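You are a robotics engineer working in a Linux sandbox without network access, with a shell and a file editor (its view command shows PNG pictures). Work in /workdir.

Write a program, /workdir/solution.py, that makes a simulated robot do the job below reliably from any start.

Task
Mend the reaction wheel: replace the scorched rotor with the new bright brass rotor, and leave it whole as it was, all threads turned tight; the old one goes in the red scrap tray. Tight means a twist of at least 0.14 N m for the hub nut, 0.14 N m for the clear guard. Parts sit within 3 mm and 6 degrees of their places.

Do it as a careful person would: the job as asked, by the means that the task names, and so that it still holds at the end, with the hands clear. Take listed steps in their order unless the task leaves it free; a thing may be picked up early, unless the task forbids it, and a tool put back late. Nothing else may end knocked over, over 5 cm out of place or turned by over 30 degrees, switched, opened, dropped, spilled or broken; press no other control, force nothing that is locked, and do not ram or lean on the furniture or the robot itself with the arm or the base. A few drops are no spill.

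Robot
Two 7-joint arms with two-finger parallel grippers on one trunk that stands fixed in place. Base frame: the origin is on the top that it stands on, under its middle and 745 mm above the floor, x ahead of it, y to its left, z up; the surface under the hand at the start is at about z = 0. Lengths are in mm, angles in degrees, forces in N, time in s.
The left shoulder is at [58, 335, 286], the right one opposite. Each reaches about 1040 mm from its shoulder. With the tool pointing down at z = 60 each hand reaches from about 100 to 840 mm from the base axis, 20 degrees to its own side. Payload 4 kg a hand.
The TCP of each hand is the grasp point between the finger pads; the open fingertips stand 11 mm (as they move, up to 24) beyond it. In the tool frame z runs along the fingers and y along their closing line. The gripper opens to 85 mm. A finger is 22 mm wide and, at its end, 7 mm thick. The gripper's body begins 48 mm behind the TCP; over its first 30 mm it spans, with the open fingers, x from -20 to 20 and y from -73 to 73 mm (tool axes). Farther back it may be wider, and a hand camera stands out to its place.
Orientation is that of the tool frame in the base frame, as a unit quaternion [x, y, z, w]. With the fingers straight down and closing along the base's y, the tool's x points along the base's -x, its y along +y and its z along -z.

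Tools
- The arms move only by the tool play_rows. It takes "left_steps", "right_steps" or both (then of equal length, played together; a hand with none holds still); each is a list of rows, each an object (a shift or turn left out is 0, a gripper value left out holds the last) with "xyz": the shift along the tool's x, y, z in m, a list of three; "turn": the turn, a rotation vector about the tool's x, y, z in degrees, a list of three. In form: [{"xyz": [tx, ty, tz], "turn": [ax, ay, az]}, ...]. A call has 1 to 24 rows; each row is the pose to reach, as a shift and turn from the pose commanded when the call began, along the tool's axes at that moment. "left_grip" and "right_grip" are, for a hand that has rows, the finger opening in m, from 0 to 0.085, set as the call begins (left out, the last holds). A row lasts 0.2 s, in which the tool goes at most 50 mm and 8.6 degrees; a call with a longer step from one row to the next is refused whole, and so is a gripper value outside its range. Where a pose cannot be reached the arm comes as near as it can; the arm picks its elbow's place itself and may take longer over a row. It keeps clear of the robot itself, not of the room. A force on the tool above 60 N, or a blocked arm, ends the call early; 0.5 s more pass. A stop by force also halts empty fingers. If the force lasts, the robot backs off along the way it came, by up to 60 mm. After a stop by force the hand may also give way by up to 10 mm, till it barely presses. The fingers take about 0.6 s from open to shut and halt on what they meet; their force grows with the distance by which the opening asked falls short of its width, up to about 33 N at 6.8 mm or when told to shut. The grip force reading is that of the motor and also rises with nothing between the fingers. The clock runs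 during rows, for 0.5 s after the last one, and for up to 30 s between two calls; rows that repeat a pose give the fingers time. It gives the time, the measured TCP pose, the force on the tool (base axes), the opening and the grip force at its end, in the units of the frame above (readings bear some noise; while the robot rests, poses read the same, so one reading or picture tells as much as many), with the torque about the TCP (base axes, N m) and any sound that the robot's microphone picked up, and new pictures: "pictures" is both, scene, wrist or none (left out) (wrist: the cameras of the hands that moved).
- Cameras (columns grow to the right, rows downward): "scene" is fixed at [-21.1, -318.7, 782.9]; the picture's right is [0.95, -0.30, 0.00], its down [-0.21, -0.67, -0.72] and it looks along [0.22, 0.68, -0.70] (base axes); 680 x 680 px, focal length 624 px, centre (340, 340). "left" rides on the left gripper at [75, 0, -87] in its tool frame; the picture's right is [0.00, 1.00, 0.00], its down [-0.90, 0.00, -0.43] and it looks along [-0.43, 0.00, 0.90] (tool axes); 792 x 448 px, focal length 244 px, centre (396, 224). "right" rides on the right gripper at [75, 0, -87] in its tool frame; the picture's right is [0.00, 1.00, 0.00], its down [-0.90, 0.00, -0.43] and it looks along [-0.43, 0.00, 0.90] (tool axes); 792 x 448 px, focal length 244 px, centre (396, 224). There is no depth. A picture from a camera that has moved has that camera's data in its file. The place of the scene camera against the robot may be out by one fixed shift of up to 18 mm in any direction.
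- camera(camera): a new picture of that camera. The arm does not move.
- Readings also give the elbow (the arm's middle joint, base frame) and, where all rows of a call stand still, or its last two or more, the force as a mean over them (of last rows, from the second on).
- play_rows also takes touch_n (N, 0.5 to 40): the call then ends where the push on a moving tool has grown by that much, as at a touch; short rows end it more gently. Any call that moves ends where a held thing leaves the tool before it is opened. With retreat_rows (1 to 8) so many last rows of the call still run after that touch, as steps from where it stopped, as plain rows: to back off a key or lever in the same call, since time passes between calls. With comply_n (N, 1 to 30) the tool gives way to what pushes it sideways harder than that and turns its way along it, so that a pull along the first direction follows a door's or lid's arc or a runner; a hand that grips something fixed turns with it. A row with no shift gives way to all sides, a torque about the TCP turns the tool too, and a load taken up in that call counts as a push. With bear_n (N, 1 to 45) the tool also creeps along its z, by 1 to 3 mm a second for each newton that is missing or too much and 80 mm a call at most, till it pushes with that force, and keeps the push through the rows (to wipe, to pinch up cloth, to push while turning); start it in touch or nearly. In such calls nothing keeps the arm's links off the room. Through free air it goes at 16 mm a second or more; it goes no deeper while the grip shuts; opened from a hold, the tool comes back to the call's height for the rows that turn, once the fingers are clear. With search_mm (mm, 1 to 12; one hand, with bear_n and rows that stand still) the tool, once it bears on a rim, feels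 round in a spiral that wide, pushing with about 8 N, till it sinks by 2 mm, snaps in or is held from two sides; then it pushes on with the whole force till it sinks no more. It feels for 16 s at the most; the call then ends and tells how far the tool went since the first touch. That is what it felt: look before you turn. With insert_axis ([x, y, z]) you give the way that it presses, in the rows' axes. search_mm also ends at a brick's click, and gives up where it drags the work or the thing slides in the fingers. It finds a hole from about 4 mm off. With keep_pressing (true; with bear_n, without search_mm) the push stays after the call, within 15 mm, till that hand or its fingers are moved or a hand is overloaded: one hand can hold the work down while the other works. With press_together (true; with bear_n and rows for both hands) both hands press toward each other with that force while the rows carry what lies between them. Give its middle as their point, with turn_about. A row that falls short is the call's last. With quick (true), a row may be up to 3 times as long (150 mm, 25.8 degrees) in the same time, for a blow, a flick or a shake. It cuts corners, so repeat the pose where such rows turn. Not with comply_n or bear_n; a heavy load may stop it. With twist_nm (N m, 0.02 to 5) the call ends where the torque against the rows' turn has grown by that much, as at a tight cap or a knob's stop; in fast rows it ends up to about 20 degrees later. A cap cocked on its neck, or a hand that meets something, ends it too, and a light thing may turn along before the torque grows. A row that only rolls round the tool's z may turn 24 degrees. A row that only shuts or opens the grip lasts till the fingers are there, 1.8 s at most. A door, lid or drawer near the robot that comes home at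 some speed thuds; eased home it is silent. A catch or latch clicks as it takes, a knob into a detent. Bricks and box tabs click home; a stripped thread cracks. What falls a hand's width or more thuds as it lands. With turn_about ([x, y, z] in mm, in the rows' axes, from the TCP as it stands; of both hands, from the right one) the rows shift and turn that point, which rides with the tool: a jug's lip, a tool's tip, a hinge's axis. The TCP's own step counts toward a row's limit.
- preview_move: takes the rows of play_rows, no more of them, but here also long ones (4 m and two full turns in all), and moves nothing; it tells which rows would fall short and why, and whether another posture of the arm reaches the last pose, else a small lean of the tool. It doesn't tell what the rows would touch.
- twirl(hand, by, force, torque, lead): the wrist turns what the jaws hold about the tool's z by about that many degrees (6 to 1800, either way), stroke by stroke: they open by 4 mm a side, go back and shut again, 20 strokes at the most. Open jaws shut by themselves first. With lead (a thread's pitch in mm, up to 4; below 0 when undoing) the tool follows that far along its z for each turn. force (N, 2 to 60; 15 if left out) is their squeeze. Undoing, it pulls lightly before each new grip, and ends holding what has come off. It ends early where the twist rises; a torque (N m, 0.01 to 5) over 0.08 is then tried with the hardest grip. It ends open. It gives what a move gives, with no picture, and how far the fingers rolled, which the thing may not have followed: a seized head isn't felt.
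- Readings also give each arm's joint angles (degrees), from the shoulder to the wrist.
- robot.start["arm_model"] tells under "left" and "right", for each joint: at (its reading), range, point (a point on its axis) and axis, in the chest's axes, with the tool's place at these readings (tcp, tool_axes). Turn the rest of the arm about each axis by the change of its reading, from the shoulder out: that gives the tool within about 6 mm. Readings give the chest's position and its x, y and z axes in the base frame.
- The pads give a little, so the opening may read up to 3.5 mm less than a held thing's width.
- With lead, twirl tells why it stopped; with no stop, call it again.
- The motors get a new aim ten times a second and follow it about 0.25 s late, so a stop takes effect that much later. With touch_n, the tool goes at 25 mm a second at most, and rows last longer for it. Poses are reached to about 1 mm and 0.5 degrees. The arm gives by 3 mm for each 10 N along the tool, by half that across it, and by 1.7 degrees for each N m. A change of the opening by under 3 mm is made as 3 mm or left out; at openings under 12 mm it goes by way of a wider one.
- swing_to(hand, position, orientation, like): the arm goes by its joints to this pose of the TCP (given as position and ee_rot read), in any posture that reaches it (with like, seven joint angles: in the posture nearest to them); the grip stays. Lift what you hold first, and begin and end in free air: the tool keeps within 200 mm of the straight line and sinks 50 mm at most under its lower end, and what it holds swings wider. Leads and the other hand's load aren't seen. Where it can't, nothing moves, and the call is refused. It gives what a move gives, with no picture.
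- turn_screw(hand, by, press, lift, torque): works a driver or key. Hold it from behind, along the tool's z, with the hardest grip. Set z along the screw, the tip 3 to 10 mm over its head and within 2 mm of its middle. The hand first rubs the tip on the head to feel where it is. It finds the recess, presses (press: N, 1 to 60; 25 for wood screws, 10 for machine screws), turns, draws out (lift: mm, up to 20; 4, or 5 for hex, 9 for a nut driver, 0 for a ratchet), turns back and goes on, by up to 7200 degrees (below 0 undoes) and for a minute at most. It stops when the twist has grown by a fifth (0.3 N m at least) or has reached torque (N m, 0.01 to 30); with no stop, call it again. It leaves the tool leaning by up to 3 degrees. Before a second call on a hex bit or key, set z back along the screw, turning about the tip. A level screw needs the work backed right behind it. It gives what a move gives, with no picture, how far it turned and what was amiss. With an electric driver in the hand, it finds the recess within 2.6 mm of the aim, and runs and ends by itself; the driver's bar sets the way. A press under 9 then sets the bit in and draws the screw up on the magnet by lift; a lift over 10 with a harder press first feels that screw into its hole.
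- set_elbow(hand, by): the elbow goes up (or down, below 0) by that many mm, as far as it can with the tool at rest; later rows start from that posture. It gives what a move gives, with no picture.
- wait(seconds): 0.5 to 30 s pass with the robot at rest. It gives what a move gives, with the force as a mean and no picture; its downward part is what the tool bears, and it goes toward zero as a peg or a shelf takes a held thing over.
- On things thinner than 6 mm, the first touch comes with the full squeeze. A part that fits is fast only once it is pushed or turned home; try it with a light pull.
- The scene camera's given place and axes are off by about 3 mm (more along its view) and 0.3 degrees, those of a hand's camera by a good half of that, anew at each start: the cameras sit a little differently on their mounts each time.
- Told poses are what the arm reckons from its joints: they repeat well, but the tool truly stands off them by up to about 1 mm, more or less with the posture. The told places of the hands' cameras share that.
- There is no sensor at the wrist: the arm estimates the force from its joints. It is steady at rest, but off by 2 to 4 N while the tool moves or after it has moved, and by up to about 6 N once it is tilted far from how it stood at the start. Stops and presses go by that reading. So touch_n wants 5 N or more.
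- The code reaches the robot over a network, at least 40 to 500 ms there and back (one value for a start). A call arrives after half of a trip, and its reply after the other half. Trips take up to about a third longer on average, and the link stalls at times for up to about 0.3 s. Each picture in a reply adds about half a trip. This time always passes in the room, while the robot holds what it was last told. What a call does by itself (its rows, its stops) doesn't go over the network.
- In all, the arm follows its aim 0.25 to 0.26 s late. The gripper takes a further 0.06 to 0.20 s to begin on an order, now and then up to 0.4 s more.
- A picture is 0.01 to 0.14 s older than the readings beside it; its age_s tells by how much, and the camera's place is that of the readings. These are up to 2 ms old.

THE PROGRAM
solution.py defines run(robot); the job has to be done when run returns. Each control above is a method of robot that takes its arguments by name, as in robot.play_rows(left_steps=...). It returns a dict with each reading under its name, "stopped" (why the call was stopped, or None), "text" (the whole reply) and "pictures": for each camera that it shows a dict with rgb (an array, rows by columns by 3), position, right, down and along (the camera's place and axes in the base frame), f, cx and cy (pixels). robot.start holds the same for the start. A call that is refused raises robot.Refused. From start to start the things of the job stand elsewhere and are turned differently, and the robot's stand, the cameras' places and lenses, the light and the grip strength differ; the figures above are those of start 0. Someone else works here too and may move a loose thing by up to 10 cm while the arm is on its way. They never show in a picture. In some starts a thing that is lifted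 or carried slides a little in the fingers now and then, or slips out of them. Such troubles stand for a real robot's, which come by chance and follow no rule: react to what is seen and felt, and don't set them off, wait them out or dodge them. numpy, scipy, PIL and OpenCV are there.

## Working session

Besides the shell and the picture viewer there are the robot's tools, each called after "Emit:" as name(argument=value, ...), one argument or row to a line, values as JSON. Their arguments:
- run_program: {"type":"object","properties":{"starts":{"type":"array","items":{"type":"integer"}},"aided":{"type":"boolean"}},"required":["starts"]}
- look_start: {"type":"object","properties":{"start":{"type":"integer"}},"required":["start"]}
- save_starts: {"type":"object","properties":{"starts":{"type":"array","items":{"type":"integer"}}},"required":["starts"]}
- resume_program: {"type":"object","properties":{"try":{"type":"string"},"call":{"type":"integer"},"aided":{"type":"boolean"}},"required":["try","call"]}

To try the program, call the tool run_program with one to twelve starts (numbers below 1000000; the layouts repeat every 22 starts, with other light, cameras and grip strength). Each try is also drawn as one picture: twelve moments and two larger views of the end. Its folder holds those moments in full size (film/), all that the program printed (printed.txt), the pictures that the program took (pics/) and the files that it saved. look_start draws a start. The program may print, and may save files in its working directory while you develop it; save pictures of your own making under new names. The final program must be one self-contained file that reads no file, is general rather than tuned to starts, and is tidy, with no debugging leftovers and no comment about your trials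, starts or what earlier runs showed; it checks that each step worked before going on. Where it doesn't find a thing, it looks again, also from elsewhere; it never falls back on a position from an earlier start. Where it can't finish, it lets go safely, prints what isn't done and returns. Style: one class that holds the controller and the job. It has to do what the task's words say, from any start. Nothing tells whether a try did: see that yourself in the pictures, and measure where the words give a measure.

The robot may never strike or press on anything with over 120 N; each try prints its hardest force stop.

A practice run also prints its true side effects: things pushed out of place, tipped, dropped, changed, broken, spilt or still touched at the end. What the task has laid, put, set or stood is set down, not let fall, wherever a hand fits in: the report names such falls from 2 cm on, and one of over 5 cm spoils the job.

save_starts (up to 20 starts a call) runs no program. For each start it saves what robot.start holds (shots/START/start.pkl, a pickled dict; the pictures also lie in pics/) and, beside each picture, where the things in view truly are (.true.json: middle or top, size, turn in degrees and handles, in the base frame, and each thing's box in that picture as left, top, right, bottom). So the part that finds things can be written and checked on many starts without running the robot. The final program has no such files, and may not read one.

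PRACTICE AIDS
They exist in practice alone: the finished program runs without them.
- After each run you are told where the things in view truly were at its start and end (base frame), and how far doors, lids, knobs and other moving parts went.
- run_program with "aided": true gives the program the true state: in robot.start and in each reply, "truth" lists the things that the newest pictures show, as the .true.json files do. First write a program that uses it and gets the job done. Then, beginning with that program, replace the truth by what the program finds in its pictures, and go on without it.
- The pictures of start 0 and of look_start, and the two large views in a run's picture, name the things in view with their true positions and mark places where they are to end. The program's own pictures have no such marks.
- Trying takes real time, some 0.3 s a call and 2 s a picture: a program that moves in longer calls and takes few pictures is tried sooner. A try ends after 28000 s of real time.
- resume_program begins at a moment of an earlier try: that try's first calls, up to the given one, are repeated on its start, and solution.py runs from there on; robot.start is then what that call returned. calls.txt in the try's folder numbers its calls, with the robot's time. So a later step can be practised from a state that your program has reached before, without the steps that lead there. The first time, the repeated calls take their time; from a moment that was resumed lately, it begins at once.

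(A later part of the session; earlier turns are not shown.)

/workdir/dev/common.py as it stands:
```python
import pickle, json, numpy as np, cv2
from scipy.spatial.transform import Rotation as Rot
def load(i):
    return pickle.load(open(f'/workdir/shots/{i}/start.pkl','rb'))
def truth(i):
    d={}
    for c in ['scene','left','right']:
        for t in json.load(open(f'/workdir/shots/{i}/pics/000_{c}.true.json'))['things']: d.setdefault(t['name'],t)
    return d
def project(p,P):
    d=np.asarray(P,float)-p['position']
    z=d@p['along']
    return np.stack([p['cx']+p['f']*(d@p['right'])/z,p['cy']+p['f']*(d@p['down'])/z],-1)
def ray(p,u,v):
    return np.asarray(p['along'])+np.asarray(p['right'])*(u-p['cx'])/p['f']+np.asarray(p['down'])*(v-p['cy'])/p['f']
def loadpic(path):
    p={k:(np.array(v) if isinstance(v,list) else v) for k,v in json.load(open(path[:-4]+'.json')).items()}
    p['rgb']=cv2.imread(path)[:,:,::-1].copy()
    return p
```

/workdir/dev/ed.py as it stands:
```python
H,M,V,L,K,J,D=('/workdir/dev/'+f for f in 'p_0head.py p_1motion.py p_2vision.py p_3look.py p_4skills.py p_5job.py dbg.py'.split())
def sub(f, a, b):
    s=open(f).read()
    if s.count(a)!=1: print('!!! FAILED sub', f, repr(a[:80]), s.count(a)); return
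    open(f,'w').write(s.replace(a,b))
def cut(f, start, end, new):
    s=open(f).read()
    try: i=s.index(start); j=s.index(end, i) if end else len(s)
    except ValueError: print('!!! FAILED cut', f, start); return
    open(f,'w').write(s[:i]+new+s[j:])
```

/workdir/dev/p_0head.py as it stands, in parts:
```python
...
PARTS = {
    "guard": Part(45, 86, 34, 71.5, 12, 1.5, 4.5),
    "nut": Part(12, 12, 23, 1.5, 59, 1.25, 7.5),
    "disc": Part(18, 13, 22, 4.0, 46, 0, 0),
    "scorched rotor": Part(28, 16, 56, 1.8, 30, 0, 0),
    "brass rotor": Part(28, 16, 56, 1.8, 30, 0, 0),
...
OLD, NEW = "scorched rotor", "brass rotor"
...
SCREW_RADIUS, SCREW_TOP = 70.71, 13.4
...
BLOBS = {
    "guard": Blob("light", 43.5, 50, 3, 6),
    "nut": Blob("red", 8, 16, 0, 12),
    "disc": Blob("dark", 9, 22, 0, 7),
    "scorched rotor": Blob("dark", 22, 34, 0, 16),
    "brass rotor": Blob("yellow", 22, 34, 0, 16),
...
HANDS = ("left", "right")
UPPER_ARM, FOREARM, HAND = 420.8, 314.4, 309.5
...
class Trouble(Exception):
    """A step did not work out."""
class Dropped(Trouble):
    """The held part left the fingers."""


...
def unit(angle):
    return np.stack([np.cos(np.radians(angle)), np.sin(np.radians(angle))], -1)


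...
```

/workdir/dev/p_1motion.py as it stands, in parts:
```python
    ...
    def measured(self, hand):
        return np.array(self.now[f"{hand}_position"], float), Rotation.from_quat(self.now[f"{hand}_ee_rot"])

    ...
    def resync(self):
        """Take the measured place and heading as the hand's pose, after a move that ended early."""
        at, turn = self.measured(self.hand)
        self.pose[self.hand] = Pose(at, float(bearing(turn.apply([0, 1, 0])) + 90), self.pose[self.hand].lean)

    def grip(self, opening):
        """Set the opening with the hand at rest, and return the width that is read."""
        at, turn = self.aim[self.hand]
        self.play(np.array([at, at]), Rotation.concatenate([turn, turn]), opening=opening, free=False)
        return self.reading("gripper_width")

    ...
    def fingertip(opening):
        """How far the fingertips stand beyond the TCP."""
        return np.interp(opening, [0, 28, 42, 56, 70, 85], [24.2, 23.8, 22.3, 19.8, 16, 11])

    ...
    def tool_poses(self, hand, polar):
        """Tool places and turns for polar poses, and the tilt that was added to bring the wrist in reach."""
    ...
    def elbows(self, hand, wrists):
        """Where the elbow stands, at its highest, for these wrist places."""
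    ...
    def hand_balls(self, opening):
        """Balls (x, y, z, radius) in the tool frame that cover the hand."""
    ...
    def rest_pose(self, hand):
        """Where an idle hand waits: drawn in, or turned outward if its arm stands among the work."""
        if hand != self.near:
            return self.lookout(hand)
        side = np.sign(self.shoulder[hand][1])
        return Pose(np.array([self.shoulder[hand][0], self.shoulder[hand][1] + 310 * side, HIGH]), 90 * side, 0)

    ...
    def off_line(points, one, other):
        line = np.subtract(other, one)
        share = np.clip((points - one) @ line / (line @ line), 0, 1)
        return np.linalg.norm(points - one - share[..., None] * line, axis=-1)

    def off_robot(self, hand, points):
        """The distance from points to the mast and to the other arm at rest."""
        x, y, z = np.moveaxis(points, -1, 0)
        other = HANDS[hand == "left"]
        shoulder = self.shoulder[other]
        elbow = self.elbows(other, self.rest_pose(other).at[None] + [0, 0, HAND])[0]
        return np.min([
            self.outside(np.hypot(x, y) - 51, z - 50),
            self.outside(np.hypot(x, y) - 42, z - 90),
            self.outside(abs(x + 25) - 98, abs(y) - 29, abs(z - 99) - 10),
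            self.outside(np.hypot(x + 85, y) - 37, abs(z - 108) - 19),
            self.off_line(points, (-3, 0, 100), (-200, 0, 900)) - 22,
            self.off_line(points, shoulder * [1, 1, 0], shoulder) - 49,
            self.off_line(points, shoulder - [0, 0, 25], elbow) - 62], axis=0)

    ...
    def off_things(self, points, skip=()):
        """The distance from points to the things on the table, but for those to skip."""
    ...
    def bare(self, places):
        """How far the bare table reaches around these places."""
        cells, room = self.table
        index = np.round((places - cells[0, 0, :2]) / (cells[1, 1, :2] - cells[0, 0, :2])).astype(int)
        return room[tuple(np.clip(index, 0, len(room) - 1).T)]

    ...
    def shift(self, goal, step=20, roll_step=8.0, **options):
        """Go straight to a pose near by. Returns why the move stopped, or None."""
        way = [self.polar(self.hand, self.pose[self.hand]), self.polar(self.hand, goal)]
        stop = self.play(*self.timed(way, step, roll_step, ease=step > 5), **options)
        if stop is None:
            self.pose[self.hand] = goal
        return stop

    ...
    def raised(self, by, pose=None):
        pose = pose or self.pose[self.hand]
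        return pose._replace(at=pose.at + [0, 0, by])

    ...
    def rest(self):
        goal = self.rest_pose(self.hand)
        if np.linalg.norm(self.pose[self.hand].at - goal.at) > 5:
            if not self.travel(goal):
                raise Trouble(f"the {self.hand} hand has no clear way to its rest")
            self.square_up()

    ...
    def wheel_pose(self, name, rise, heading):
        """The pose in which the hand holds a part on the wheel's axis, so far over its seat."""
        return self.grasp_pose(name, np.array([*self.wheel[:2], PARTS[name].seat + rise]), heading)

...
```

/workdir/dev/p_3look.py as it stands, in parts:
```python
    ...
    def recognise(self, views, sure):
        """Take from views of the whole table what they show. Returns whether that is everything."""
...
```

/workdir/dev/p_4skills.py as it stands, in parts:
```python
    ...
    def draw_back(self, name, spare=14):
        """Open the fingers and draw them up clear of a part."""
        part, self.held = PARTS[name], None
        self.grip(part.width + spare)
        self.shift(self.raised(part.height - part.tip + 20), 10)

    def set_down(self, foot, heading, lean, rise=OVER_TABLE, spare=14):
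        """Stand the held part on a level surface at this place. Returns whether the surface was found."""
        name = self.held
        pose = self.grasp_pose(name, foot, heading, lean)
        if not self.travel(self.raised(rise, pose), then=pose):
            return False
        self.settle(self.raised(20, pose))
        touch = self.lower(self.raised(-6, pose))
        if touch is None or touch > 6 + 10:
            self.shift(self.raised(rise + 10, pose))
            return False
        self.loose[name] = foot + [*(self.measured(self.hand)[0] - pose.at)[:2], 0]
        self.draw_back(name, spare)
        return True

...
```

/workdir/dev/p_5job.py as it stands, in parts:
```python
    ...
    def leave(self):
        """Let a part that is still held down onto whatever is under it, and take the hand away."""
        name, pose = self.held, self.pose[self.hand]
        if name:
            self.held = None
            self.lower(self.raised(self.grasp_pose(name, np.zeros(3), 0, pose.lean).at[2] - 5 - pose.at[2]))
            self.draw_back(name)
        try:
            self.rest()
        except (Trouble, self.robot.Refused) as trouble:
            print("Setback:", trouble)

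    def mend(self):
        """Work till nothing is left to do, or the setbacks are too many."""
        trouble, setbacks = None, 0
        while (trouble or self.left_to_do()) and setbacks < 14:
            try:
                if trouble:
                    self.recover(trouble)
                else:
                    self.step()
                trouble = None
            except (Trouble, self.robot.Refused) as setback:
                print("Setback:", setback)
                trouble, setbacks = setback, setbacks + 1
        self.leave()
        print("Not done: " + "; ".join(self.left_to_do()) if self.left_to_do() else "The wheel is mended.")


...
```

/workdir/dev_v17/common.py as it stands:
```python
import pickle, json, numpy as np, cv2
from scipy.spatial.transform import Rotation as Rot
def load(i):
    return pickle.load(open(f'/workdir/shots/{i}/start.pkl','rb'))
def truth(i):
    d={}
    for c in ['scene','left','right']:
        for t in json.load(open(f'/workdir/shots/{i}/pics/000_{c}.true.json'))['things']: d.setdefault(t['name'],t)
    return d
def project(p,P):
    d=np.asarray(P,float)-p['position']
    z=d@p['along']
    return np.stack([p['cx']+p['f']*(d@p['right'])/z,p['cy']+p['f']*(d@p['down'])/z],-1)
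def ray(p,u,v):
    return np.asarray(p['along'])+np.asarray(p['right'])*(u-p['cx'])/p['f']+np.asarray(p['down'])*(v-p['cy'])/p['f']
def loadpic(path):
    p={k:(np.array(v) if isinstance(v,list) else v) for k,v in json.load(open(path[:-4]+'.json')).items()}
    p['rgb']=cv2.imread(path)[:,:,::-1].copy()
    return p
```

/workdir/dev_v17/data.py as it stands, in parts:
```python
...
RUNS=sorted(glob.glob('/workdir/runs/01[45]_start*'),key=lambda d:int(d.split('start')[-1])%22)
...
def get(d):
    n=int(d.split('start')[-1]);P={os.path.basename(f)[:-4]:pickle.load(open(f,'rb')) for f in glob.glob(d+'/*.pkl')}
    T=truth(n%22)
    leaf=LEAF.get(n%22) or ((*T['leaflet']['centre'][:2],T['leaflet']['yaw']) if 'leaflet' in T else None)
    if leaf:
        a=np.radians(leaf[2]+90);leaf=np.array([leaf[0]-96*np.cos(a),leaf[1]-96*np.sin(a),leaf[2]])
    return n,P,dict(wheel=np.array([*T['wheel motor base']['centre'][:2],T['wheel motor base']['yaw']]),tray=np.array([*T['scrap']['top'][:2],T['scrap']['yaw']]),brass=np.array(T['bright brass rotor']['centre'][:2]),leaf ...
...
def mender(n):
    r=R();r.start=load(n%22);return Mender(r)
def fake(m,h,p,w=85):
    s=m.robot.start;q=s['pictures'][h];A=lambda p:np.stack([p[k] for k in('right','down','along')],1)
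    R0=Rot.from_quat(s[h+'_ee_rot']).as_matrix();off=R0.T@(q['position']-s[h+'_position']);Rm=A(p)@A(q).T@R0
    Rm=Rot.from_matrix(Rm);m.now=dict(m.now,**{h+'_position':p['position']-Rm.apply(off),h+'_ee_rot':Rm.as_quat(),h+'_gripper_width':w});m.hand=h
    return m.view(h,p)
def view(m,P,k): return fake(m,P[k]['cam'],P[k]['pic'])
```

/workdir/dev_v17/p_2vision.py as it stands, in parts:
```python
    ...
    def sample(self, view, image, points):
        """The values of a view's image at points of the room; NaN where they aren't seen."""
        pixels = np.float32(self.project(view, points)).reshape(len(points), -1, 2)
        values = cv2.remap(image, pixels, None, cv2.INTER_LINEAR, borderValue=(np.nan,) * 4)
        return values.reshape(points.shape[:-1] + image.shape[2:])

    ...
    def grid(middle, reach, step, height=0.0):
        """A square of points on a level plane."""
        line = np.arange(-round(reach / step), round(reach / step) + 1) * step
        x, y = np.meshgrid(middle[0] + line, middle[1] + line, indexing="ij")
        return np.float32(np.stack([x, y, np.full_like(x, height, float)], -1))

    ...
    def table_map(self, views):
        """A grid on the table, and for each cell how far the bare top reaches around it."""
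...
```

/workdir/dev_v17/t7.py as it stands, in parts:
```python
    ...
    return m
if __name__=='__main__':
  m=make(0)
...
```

```bash
cd /workdir/dev; cat > t20.py <<'E'
from data import *
import re
out,now=pickle.load(open('/workdir/runs/021_start3/prev.pkl','rb'))
m=mender(3)
def parts(m,hand,polar):
    places,turns,tilt=m.tool_poses(hand,polar);balls=m.hand_balls(56)
    pts=places[:,None]+np.einsum("nij,kj->nki",turns.as_matrix(),balls[:,:3])
    sh=m.shoulder[hand];wr=places-HAND*turns.apply([0,0,1]);el=m.elbows(hand,wr)
    share=np.linspace(0,.8,5)[:,None];links=np.concatenate([el[:,None]+share*(e-el)[:,None] for e in (wr,sh)],1)
    o=HANDS[hand=='left'];rp=m.rest_pose(o);ow=rp.at+[0,0,HAND];oe=m.elbows(o,ow[None])[0]
    f=lambda fn:min((fn(pts)-balls[:,3]).min(),(fn(links)-48).min())
    return f(lambda p:m.off_robot(hand,p)),f(lambda p:m.off_line(p,oe,ow)),f(lambda p:m.off_line(p,ow,rp.at)),tilt[0]
rows=[]
for hand,way,t in out:
    k=re.search(r'\(row (\d+): ([^;]*); short by ([\d.]+)',t)
    if not k:
        g=np.array([parts(m,hand,w) for w in way]).min(0);rows.append((hand[0],'ok',*way[0,1:4],0,0,*g));continue
    i=int(k[1])-1;d=np.linalg.norm(np.diff(m.tool_poses(hand,way[i-1:i+1])[0],axis=0)) if i else 1
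    w=way[i]+(way[i-1]-way[i])*min(float(k[3])/d,1) if i else way[0]
    rows.append((hand[0],k[2][-12:],*way[0,1:4],w[0],i,*parts(m,hand,w)))
import collections
for key in sorted({r[:2] for r in rows}):
    R_=[r for r in rows if r[:2]==key];print(key,len(R_))
    for r in R_:
        if r[4]==0 or key[1]!='ok' and r[3]==25: print('   ',np.array(r[2:]).round().astype(int).tolist(),end='')
    print()
E
python3 t20.py | cut -c1-1800
```

```text
('l', 'he other arm') 20
    [540, 25, -90, -85, 15, 18, 271, 93, 0]    [540, 150, 0, -64, 10, 161, 217, 60, 0]    [540, 300, 0, -66, 11, 165, 85, 26, 0]    [620, 150, 0, -61, 10, 192, 217, 83, 0]    [620, 300, 0, -61, 10, 211, 113, 66, 0]    [700, 25, 0, -80, 14, 10, 285, 30, 0]    [700, 150, 0, -65, 10, 174, 223, 51, 0]    [700, 300, 0, -63, 10, 203, 111, 67, -9]
('l', 'he shoulder)') 1

('l', 'ok') 5
    [240, 300, 0, 0, 0, -10, 324, 257, 0]
('l', "robot's body") 37
    [240, 25, -90, -89, 15, -12, 357, 320, 2]    [240, 25, 0, -95, 17, -13, 367, 333, 2]    [240, 25, 90, -91, 16, -12, 360, 324, 2]    [240, 150, 0, -102, 18, -10, 420, 340, 0]    [300, 25, -90, -81, 14, -10, 339, 262, 0]    [300, 25, 0, -82, 14, -15, 340, 264, 0]    [300, 25, 90, -89, 15, -33, 348, 277, 0]    [300, 150, 0, -98, 17, -7, 370, 289, 0]    [300, 300, 0, -104, 18, -7, 321, 298, 0]    [380, 25, -90, -85, 15, -8, 318, 200, 0]    [380, 25, 0, -87, 15, -13, 321, 206, 0]    [380, 25, 90, -89, 15, -15, 324, 213, 0]    [380, 150, 0, -100, 18, -6, 320, 259, 0]    [380, 300, 0, -100, 18, -3, 247, 240, 0]    [460, 25, -90, -89, 15, 31, 298, 159, 0]    [460, 25, 0, -118, 21, -54, 384, 371, 0]    [460, 25, 90, -114, 20, -53, 369, 341, 0]    [460, 150, 0, -117, 21, -58, 335, 359, 0]    [460, 300, 0, -118, 21, -47, 278, 353, 0]    [540, 25, 0, -84, 14, 0, 269, 82, 0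]    [540, 25, 90, -87, 15, 6, 274, 111, 0]    [620, 25, -90, -76, 13, 4, 258, 7, 0]    [620, 25, 0, -77, 13, 34, 258, 10, 0]    [620, 25, 90, -78, 13, 32, 259, 15, 0]    [700, 25, -90, -78, 13, 4, 285, 12, 0]    [700, 25, 90, -81, 14, 6, 285, 38, 0]
('r', 'he other arm') 19
    [540, 25, 90, 91, 16, 1, 295, 381, 0]    [540, 150, 0, 83, 14, -6, 229, 366, 0]    [540, 300, 0, 87, 15, -34, 101, 326, 0]    [620, 25, -90, 81, 14, -4, 295, 324, 0]    [620, 150, 0, 79, 13, -1, 223, 308, 0]    [620, 300, 0, 80, 14, -13, 97, 279, 0]    [700, 25, -90, 81, 14, -5, 311, 253, 0]    [700, 300, 0, 81, 14, -15, 93, 223, -9]
('r', 'ok') 5
    [240, 300, 0, 0, 0, -9, 373, 623, 0]
('r', "robot's body") 39
    [240, 25, -90, 91, 16, -12, 395, 668, 2]    [240, 25, 0, 95, 17, -13, 397, 669, 2]    [240, 25, 90, 90, 16, -12, 395, 668, 2]    [240, 150, 0, 102, 18, -10, 436, 651, 0]    [300, 25, -90, 89, 15, -33, 385, 619, 0]    [300, 25, 0, 82, 14, -15, 389, 624, 0]    [300, 25, 90, 81, 14, -10, 389, 624, 0]    [300, 150, 0, 98, 17, -7, 384, 589, 0]    [300, 300, 0, 104, 18, -7, 329, 581, 0]    [380, 25, -90, 89, 15, -15, 355, 540, 0]    [380, 25, 0, 86, 15, -9, 356, 541, 0]    [380, 25, 90, 88, 15, -15, 355, 540, 0]    [380, 150, 0, 100, 18, -6, 326, 518, 0]    [380, 300, 0, 100, 18, -4, 251, 497, 0]    [460, 25, -90, 115, 21, -58, 375, 536, 0]    [460, 25, 0, 119, 21, -47, 390, 559, 0]    [460, 25, 90, 94, 16, 26, 323, 462, 0]    [460, 150, 0, 118, 21, -58, 356, 530, 0]    [460, 300, 0, 119, 21, -51, 295, 528, 0]    [540, 25, -90, 121, 22, -40, 390, 530, 0]    [540, 25, 0, 84, 14, -2, 299, 387, 0]    [620, 25, 0, 79, 13, 8, 298, 330, 0]    [620, 25, 90, 77, 13, 0, 306, 345, 0]    [700, 25, 0, 80, 14, 4, 314, 258, 0]    [700, 25, 90, 78, 13, 5, 320, 273, 0]    [700, 150, 0, 80, 14, -2, 220, 238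, 0]
```

```bash
cd /workdir/dev; cat > e30.py <<'E'
from ed import *
sub(M,'''        elbow = self.elbows(other, self.rest_pose(other).at[None] + [0, 0, HAND])[0]
''','''        rest = self.rest_pose(other).at
        wrist = rest + [0, 0, HAND]
        elbow = self.elbows(other, wrist[None])[0]
''')
sub(M,'''            self.off_line(points, shoulder - [0, 0, 25], elbow) - 62], axis=0)''','''            self.off_line(points, shoulder - [0, 0, 25], elbow) - 62,
            self.off_line(points, elbow, wrist) - 60,
            self.off_line(points, wrist, rest) - 85], axis=0)''')
E
python3 e30.py
cat > cache.py <<'E'
from data import *
out={}
for d in RUNS:
    n,P,T=get(d)
    if n%22 in out: continue
    m=mender(n);ks=[k for k in P if k.startswith(('up_','back_')) or k=='rest']
    views=[view(m,P,k) for k in ks]
    m.recognise(views,False);tab=m.table_map(views)
    out[n%22]=dict(wheel=T['wheel'],tray=T['tray'],brass=T['brass'],leaflet=m.leaflet if m.leaflet is not None else T['leaf'],table=tab)
    print(n,ks,m.near,T['wheel'],T['tray'],T['brass'],out[n%22]['leaflet'])
pickle.dump(out,open('/workdir/tmp/layouts.pkl','wb'))
E
python3 cache.py | cut -c1-200 | sed -e "s/\['[^]]*\]//"
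```

```text
22  left [189. 367. -99.] [ 75. 195.  14.] [166.  67.] [304.21 334.11 278.  ]
23  left [ 249.  186. -112.] [ 371.  427. -118.] [ 29. 200.] [303.97  45.92 234.  ]
2  right [  53. -179.   92.] [ 208. -478.   67.] [ 170. -223.] [-147.16 -333.57   75.4 ]
25  left [ 247.  320. -174.] [ 340.  503. -132.] [ 78. 194.] [307.65 180.05 216.  ]
4  left [ 179.  140. -119.] [209. 342. 133.] [ 11. 160.] [379.58 121.99 286.  ]
5  left [140.  85. -70.] [ 284.  310. -105.] [ 55. 203.] [320.83  83.44 228.  ]
6  left [ 179.  223. -168.] [ 301.  400. -159.] [  8. 184.] [340.62  57.   239.4 ]
7  left [282. 233. 171.] [ 365.  411. -149.] [171. 362.] [401.17 126.66 218.  ]
8  left [ 258.  322. -120.] [ 337.  516. -119.] [  4. 240.] [289.12 139.19 233.6 ]
9  right [140.  21.  98.] [ 148. -182.   93.] [278.   0.] [-149.55  -35.6    71.4 ]
32  right [   1. -583.  104.] [ 161. -551.   83.] [ 239. -321.] None
11  left [ 261.  220. -177.] [ 354.  411. -144.] [112. 146.] [435.88 170.79 237.4 ]
12  left [ 265.  308. -102.] [ 276.  576. -140.] [ 66. 172.] [408.85 258.86 220.4 ]
13  right [   6. -141.   87.] [ 233. -354.   95.] [ 212. -161.] [-116.12 -192.39  100.4 ]
14  left [ 344.  312. -105.] [ 306.  542. -125.] [ 40. 132.] [401.64 147.46 226.6 ]
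15  left [ 330.  275. -112.] [ 218.  415. -144.] [ 67. 192.] [443.25 204.15 216.  ]
16  left [ 358.  367. -162.] [ 309.  598. -104.] [175. 240.] [447.8  249.31 217.6 ]
17  left [ 243.  153. -116.] [ 70. 134. 103.] [ 93. -20.] [392.74 199.25 272.  ]
18  left [ 271.  233. -111.] [ 406.  423. -174.] [ 59. 214.] [413.17 135.94 207.  ]
19  left [ 195.  220. -123.] [ 406.  453. -143.] [312. 331.] [383.87 180.04 221.4 ]
20  left [175. 239. -46.] [ 254.  404. -164.] [  2. 174.] [284.45 196.41 218.4 ]
21  left [ 162.  194. -132.] [ 334.  483. -122.] [211. 346.] [374.5  125.14 220.  ]
```

```bash
cd /workdir/dev; grep found ../runs/018_start10/log.txt | cut -c1-200; cat > sim.py <<'E'
"""planning-only simulator: python3 sim.py seed0 nseeds [layouts...]  (V=1 verbose)"""
from data import *
import sys,time,os,io,contextlib,traceback
LAY=pickle.load(open('/workdir/tmp/layouts.pkl','rb'))
if LAY[10]['leaflet'] is None: LAY[10]['leaflet']=np.array([-143.,-470,85])
VERB=os.environ.get('V')
class FR:
    class Refused(Exception): pass
class Sim(Mender):
    def __init__(s,n,seed,pm=0.0,pd=0.0):
        r=FR();r.start=load(n);super().__init__(r);s.now=dict(s.now);s.L=LAY[n];s.rng=np.random.default_rng(seed*100+n)
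        s.W={NEW:np.r_[s.L['brass'],0]};s.Wt=s.L['tray'].copy();s.Ww=s.L['wheel'].copy();s.t=0;s.pm,s.pd=pm,pd;s.ev=[];s.carry=0;s.top=0;s.high=0;s.moves=s.drops=0;s.trace=[]
        s.pic={h:r.start['pictures'][h] for h in HANDS};s.black=np.zeros((448,792,3),np.uint8);s.parked=[]
    def say(s,*a):
        if VERB: print(f'{s.t:.0f}',*a,file=sys.stderr)
    def freeplace(s,xy,name):
        p=np.array([[*xy,2.]]);lo=s.loose;s.loose={k:v for k,v in s.W.items() if k!=name}
        g=min(s.off_things(p)[0],s.off_robot('left',p)[0],s.off_robot('right',p)[0],s.bare(p[:,:2])[0]+10);s.loose=lo
        return g-PARTS[name].radius
    def play(s,places,turns,opening=None,free=True,**lim):
        h=s.hand;at0=s.aim[h][0];k=len(places)-1;stop=None
        if s.held:
            d=np.linalg.norm(np.diff(np.r_[at0[None],places],axis=0),axis=1);s.carry+=d.sum();ft=places[:,2]-s.fingertip(PARTS[s.held].width)-PARTS[s.held].tip
            far=np.linalg.norm(places[:,:2]-s.wheel[:2],axis=1)>100;s.high+=0.2*np.sum((ft>55)&far);s.top=max(s.top,ft.max());s.trace.append(places)
            if d.sum()>30 and s.drops<2 and s.rng.random()<s.pd:
                k=s.rng.integers(len(places));xy=places[k,:2]+s.rng.normal(0,8,2)
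                if s.freeplace(xy,s.held)>0: s.W[s.held]=np.r_[xy,0];s.drops+=1;stop='drop';s.ev.append(f'drop {s.held} {xy.round()}');s.say(s.ev[-1])
                else: k=len(places)-1
        s.t+=0.2*(k+1)+0.8;s.aim[h]=places[k],turns[k];s.now.update({f'{h}_position':places[k].copy(),f'{h}_ee_rot':turns[k].as_quat(),'time':s.t})
        if opening is not None: s.now[f'{h}_gripper_width']=opening
        if stop: s.resync();raise Dropped('left the fingers')
    def reachable(s,way): return True
    def square_up(s): pass
    def snap(s):
        h=s.hand;st=s.robot.start;q=s.pic[h];R0=Rot.from_quat(st[h+'_ee_rot']);at,R1=s.measured(h);D=R1*R0.inv()
        p=dict(q,rgb=s.black,position=at+D.apply(q['position']-np.array(st[h+'_position'])),**{k:D.apply(q[k]) for k in('right','down','along')})
        return s.view(h,p)
    def seen(s,v,pts): return np.isfinite(s.sample(v,v.logs[...,0],np.float32(pts)[None]))[0]
    def recognise(s,views,sure):
        s.wheel,s.tray,s.leaflet=s.Ww.copy(),s.Wt.copy(),s.L['leaflet'];s.loose={NEW:s.W[NEW].copy()};return True
    def table_map(s,views): return s.L['table']
    def spot_wheel(s,v,p): return s.Ww.copy()
    def fit_wheel(s,views,p,calibrate=False):
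        n=sum(s.seen(v,[[*s.Ww[:2]+SCREW_RADIUS*unit(s.Ww[2]+a),13] for a in range(45,360,90)]).sum() for v in views)
        return s.Ww.copy() if n>=2*len(views) else None
    def find_wheel(s,*a): return 1,s.Ww.copy()
    def find_tray(s,views,mid,reach):
        g=s.grid((0,0),60,20)[...,:2].reshape(-1,2)*[1,.8];pts=np.c_[s.Wt[:2]+g[:,:1]*unit(s.Wt[2])+g[:,1:]*unit(s.Wt[2]+90),np.full(len(g),20)]
        return float(max(s.seen(v,pts).mean() for v in views)>.55),s.Wt.copy()
    def blobs(s,views,blob,mid,reach,count=6):
        name=[k for k,b in BLOBS.items() if b==blob][0];return [(1,s.W[name][:2].copy())] if name in s.W else []
    def see_part(s,name,mid,heights):
        if name not in s.W: return None
        f=s.W[name];pts=np.c_[f[:2]+PARTS[name].radius*unit(np.arange(0,360,20)),np.full(18,f[2]+5)]
        return f.copy() if abs(f[:2]-mid[:2]).max()<140 and f[2] in heights and s.seen(s.snap(),pts).mean()>.6 else None
    def vacant(s,v,cells):
        p=cells.reshape(-1,3);return all(np.linalg.norm(p[:,:2]-f[:2],axis=1).min()>PARTS[k].radius+2 for k,f in s.W.items())
    def maybe_move(s,name):
        if name in s.W and s.W[name][2]==0 and s.moves<2 and s.rng.random()<s.pm:
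            for _ in range(50):
                xy=s.W[name][:2]+s.rng.uniform(30,100)*unit(s.rng.uniform(0,360))
                if s.freeplace(xy,name)>10: s.W[name]=np.r_[xy,0];s.moves+=1;s.ev.append(f'move {name} {xy.round()}');s.say(s.ev[-1]);return
    def sight_part(s,name,*a):
        s.maybe_move(name);return super().sight_part(name,*a)
    def take(s,name,foot,*a):
        s.maybe_move(name);s.foot=foot;s.say('take',s.hand,name,foot,a);return super().take(name,foot,*a)
    def clasp(s,name):
        ok=name in s.W and np.linalg.norm(s.W[name]-s.foot)<8 or name in s.stack and name not in s.W
        if not ok: raise Trouble('the fingers did not get '+name)
        s.W.pop(name,None);s.grip(PARTS[name].width-1)
    def lower(s,pose,force=6):
        if s.held: s.shift(s.raised(6.5,pose),2.5);return 6.5
        s.shift(pose,2.5)
    def set_down(s,foot,*a,**k):
        name=s.held;r=super().set_down(foot,*a,**k);s.say('set_down',s.hand,name,foot,r)
        if r: s.W[name]=s.loose[name].copy();s.parked.append((name,foot))
        return r
    def unscrew(s,name): s.t+=130;s.rise[name]=PARTS[name].thread;s.shift(s.wheel_pose(name,s.rise[name],s.span[1]))
    def tighten(s,name): s.t+=130;s.tight.add(name);s.rise[name]=0.;s.shift(s.wheel_pose(name,0,s.span[0]));s.draw_back(name)
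    def leave(s):
        s.rested=True
        try: s.rest()
        except Trouble: s.rested=False
def one(n,seed,pm,pd):
    m=Sim(n,seed,pm,pd);buf=io.StringIO();c=time.process_time()
    with contextlib.redirect_stdout(buf):
        try: m.mend()
        except Exception: print(traceback.format_exc()[-400:])
    L=buf.getvalue().strip().split('\n');ok=L[-1].startswith('The wheel is') and m.rested
    sb=[l.replace('Setback: ','') for l in L[:-1]]
    print(f"{n:2d}/{seed} {'ok  ' if ok else 'FAIL'} {m.main[0] if m.main else '-'} t={m.t:.0f} cpu={time.process_time()-c:.0f} carry={m.carry:.0f} top={m.top:.0f} high={m.high:.0f}s parks={len(m.parked)-4}",m.ev if not ok or VERB else len(m.ev),[x[:45] for x in sb if 'fingers' not in x][:4] or '',flush=True)
    return m
def draw(m,size=620):
    im=np.full((size,size,3),255,np.uint8);sc=size/1500;P=lambda p:(int(size/2-p[1]*sc),int(size/2-(p[0]-100)*sc))
    cells,room=m.table
    for c in cells[::2,::2][room[::2,::2]>3]: cv2.circle(im,P(c),2,(225,225,225),-1)
    box=lambda pl,a,b0,b1,col:cv2.polylines(im,[np.int32([P(pl[:2]+x*unit(pl[2])+y*unit(pl[2]+90)) for x,y in((-a,b0),(a,b0),(a,b1),(-a,b1))])],True,col,2)
    box(m.wheel,60,-60,60,(255,0,0));box(m.tray,65,-50,50,(0,0,255));box(m.leaflet,210,0,195,(0,140,0))
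    for h in HANDS: cv2.circle(im,P(m.shoulder[h]),int(49*sc),(0,0,0),-1 if h==m.main else 2)
    cv2.circle(im,P((0,0)),int(50*sc),(0,0,0),1);cv2.circle(im,P(m.L['brass']),int(28*sc),(0,200,220),-1)
    for t in m.trace: cv2.polylines(im,[np.int32([P(p) for p in t])],False,(200,120,200),1)
    for k,f in m.parked: cv2.circle(im,P(f),int(PARTS[k].radius*sc),(0,0,0),1);cv2.putText(im,k[0],P(f),0,.4,(0,0,0))
    return im
if __name__=='__main__':
    s0,ns=int(sys.argv[1]),int(sys.argv[2]);ims=[]
    for seed in range(s0,s0+ns):
        for n in [int(a) for a in sys.argv[3:]] or range(22):
            m=one(n,seed,*((0,0) if seed==0 else (.2,.1)))
            if os.environ.get('D'): ims.append(draw(m,500));cv2.putText(ims[-1],str(n),(5,25),0,.8,(0,0,0),2)
    if ims:
        while len(ims)%4: ims.append(ims[0]*0)
        cv2.imwrite('/workdir/tmp/'+os.environ['D']+'.png',np.vstack([np.hstack(ims[k:k+4]) for k in range(0,len(ims),4)]))
E
export OMP_NUM_THREADS=1; (D=a timeout 550 python3 sim.py 0 1 0 1 2 3 4 5 6 7 8 9 10 > ../tmp/a.txt 2>&1 &  D=b timeout 550 python3 sim.py 0 1 11 12 13 14 15 16 17 18 19 20 21 > ../tmp/b.txt 2>&1; wait); cat ../tmp/a.txt ../tmp/b.txt | cut -c1-250
```

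```text
[71r t=37.1]   found [  -1.  -584.4   13.6] [ 161.5 -552.9   82.9] {'brass rotor': array([ 240., -320.,    0.])} [-132.6 -426.5   89.4]
 0/0 FAIL r t=650 cpu=48 carry=4167 top=378 high=5s parks=12 [] ["the tray isn't where it was", "the tray isn't where it was", "the tray isn't where it was", "the tray isn't where it was"]
 1/0 ok   l t=808 cpu=22 carry=3078 top=160 high=4s parks=1 0 
 2/0 ok   l t=827 cpu=21 carry=3738 top=96 high=2s parks=1 0 
 3/0 ok   r t=842 cpu=19 carry=5895 top=288 high=25s parks=1 0 
 4/0 ok   r t=770 cpu=16 carry=2691 top=88 high=0s parks=0 0 
 5/0 ok   l t=849 cpu=21 carry=3817 top=96 high=3s parks=2 0 
 6/0 ok   r t=822 cpu=19 carry=3234 top=90 high=1s parks=1 0 
 7/0 ok   l t=813 cpu=21 carry=3524 top=87 high=0s parks=1 0 
 8/0 FAIL r t=675 cpu=91 carry=5174 top=378 high=33s parks=12 [] ['there is no free spot for the scorched rotor', 'there is no free spot for the scorched rotor', 'there is no free spot for the scorched rotor', 'there is no free spot for the scorched 
 9/0 ok   l t=771 cpu=18 carry=2571 top=154 high=1s parks=0 0 
10/0 ok   r t=829 cpu=24 carry=4083 top=88 high=0s parks=2 0 
11/0 ok   r t=811 cpu=24 carry=3833 top=90 high=2s parks=1 0 
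12/0 ok   r t=824 cpu=23 carry=4800 top=264 high=8s parks=1 0 
13/0 ok   l t=771 cpu=18 carry=2490 top=87 high=0s parks=0 0 
14/0 ok   l t=810 cpu=21 carry=3365 top=87 high=0s parks=1 0 
15/0 ok   l t=833 cpu=22 carry=3505 top=88 high=0s parks=2 0 
16/0 ok   l t=806 cpu=19 carry=3330 top=88 high=0s parks=1 0 
17/0 ok   l t=849 cpu=21 carry=3898 top=88 high=0s parks=2 0 
18/0 ok   r t=842 cpu=22 carry=3813 top=96 high=3s parks=2 0 
19/0 ok   r t=819 cpu=21 carry=3368 top=88 high=0s parks=1 0 
20/0 FAIL r t=201 cpu=4 carry=784 top=305 high=4s parks=-4 [] ['there is no free spot for the guard', 'there is no free spot for the guard', 'there is no free spot for the guard', 'there is no free spot for the guard']
21/0 ok   r t=818 cpu=21 carry=3690 top=90 high=2s parks=1 0 
```

```bash
cd /workdir/dev; sed -i 's/np.array(\[-143.,-470,85\])/np.array([-132.6,-426.5,89.4])/' sim.py
```

```text
(no output)
```

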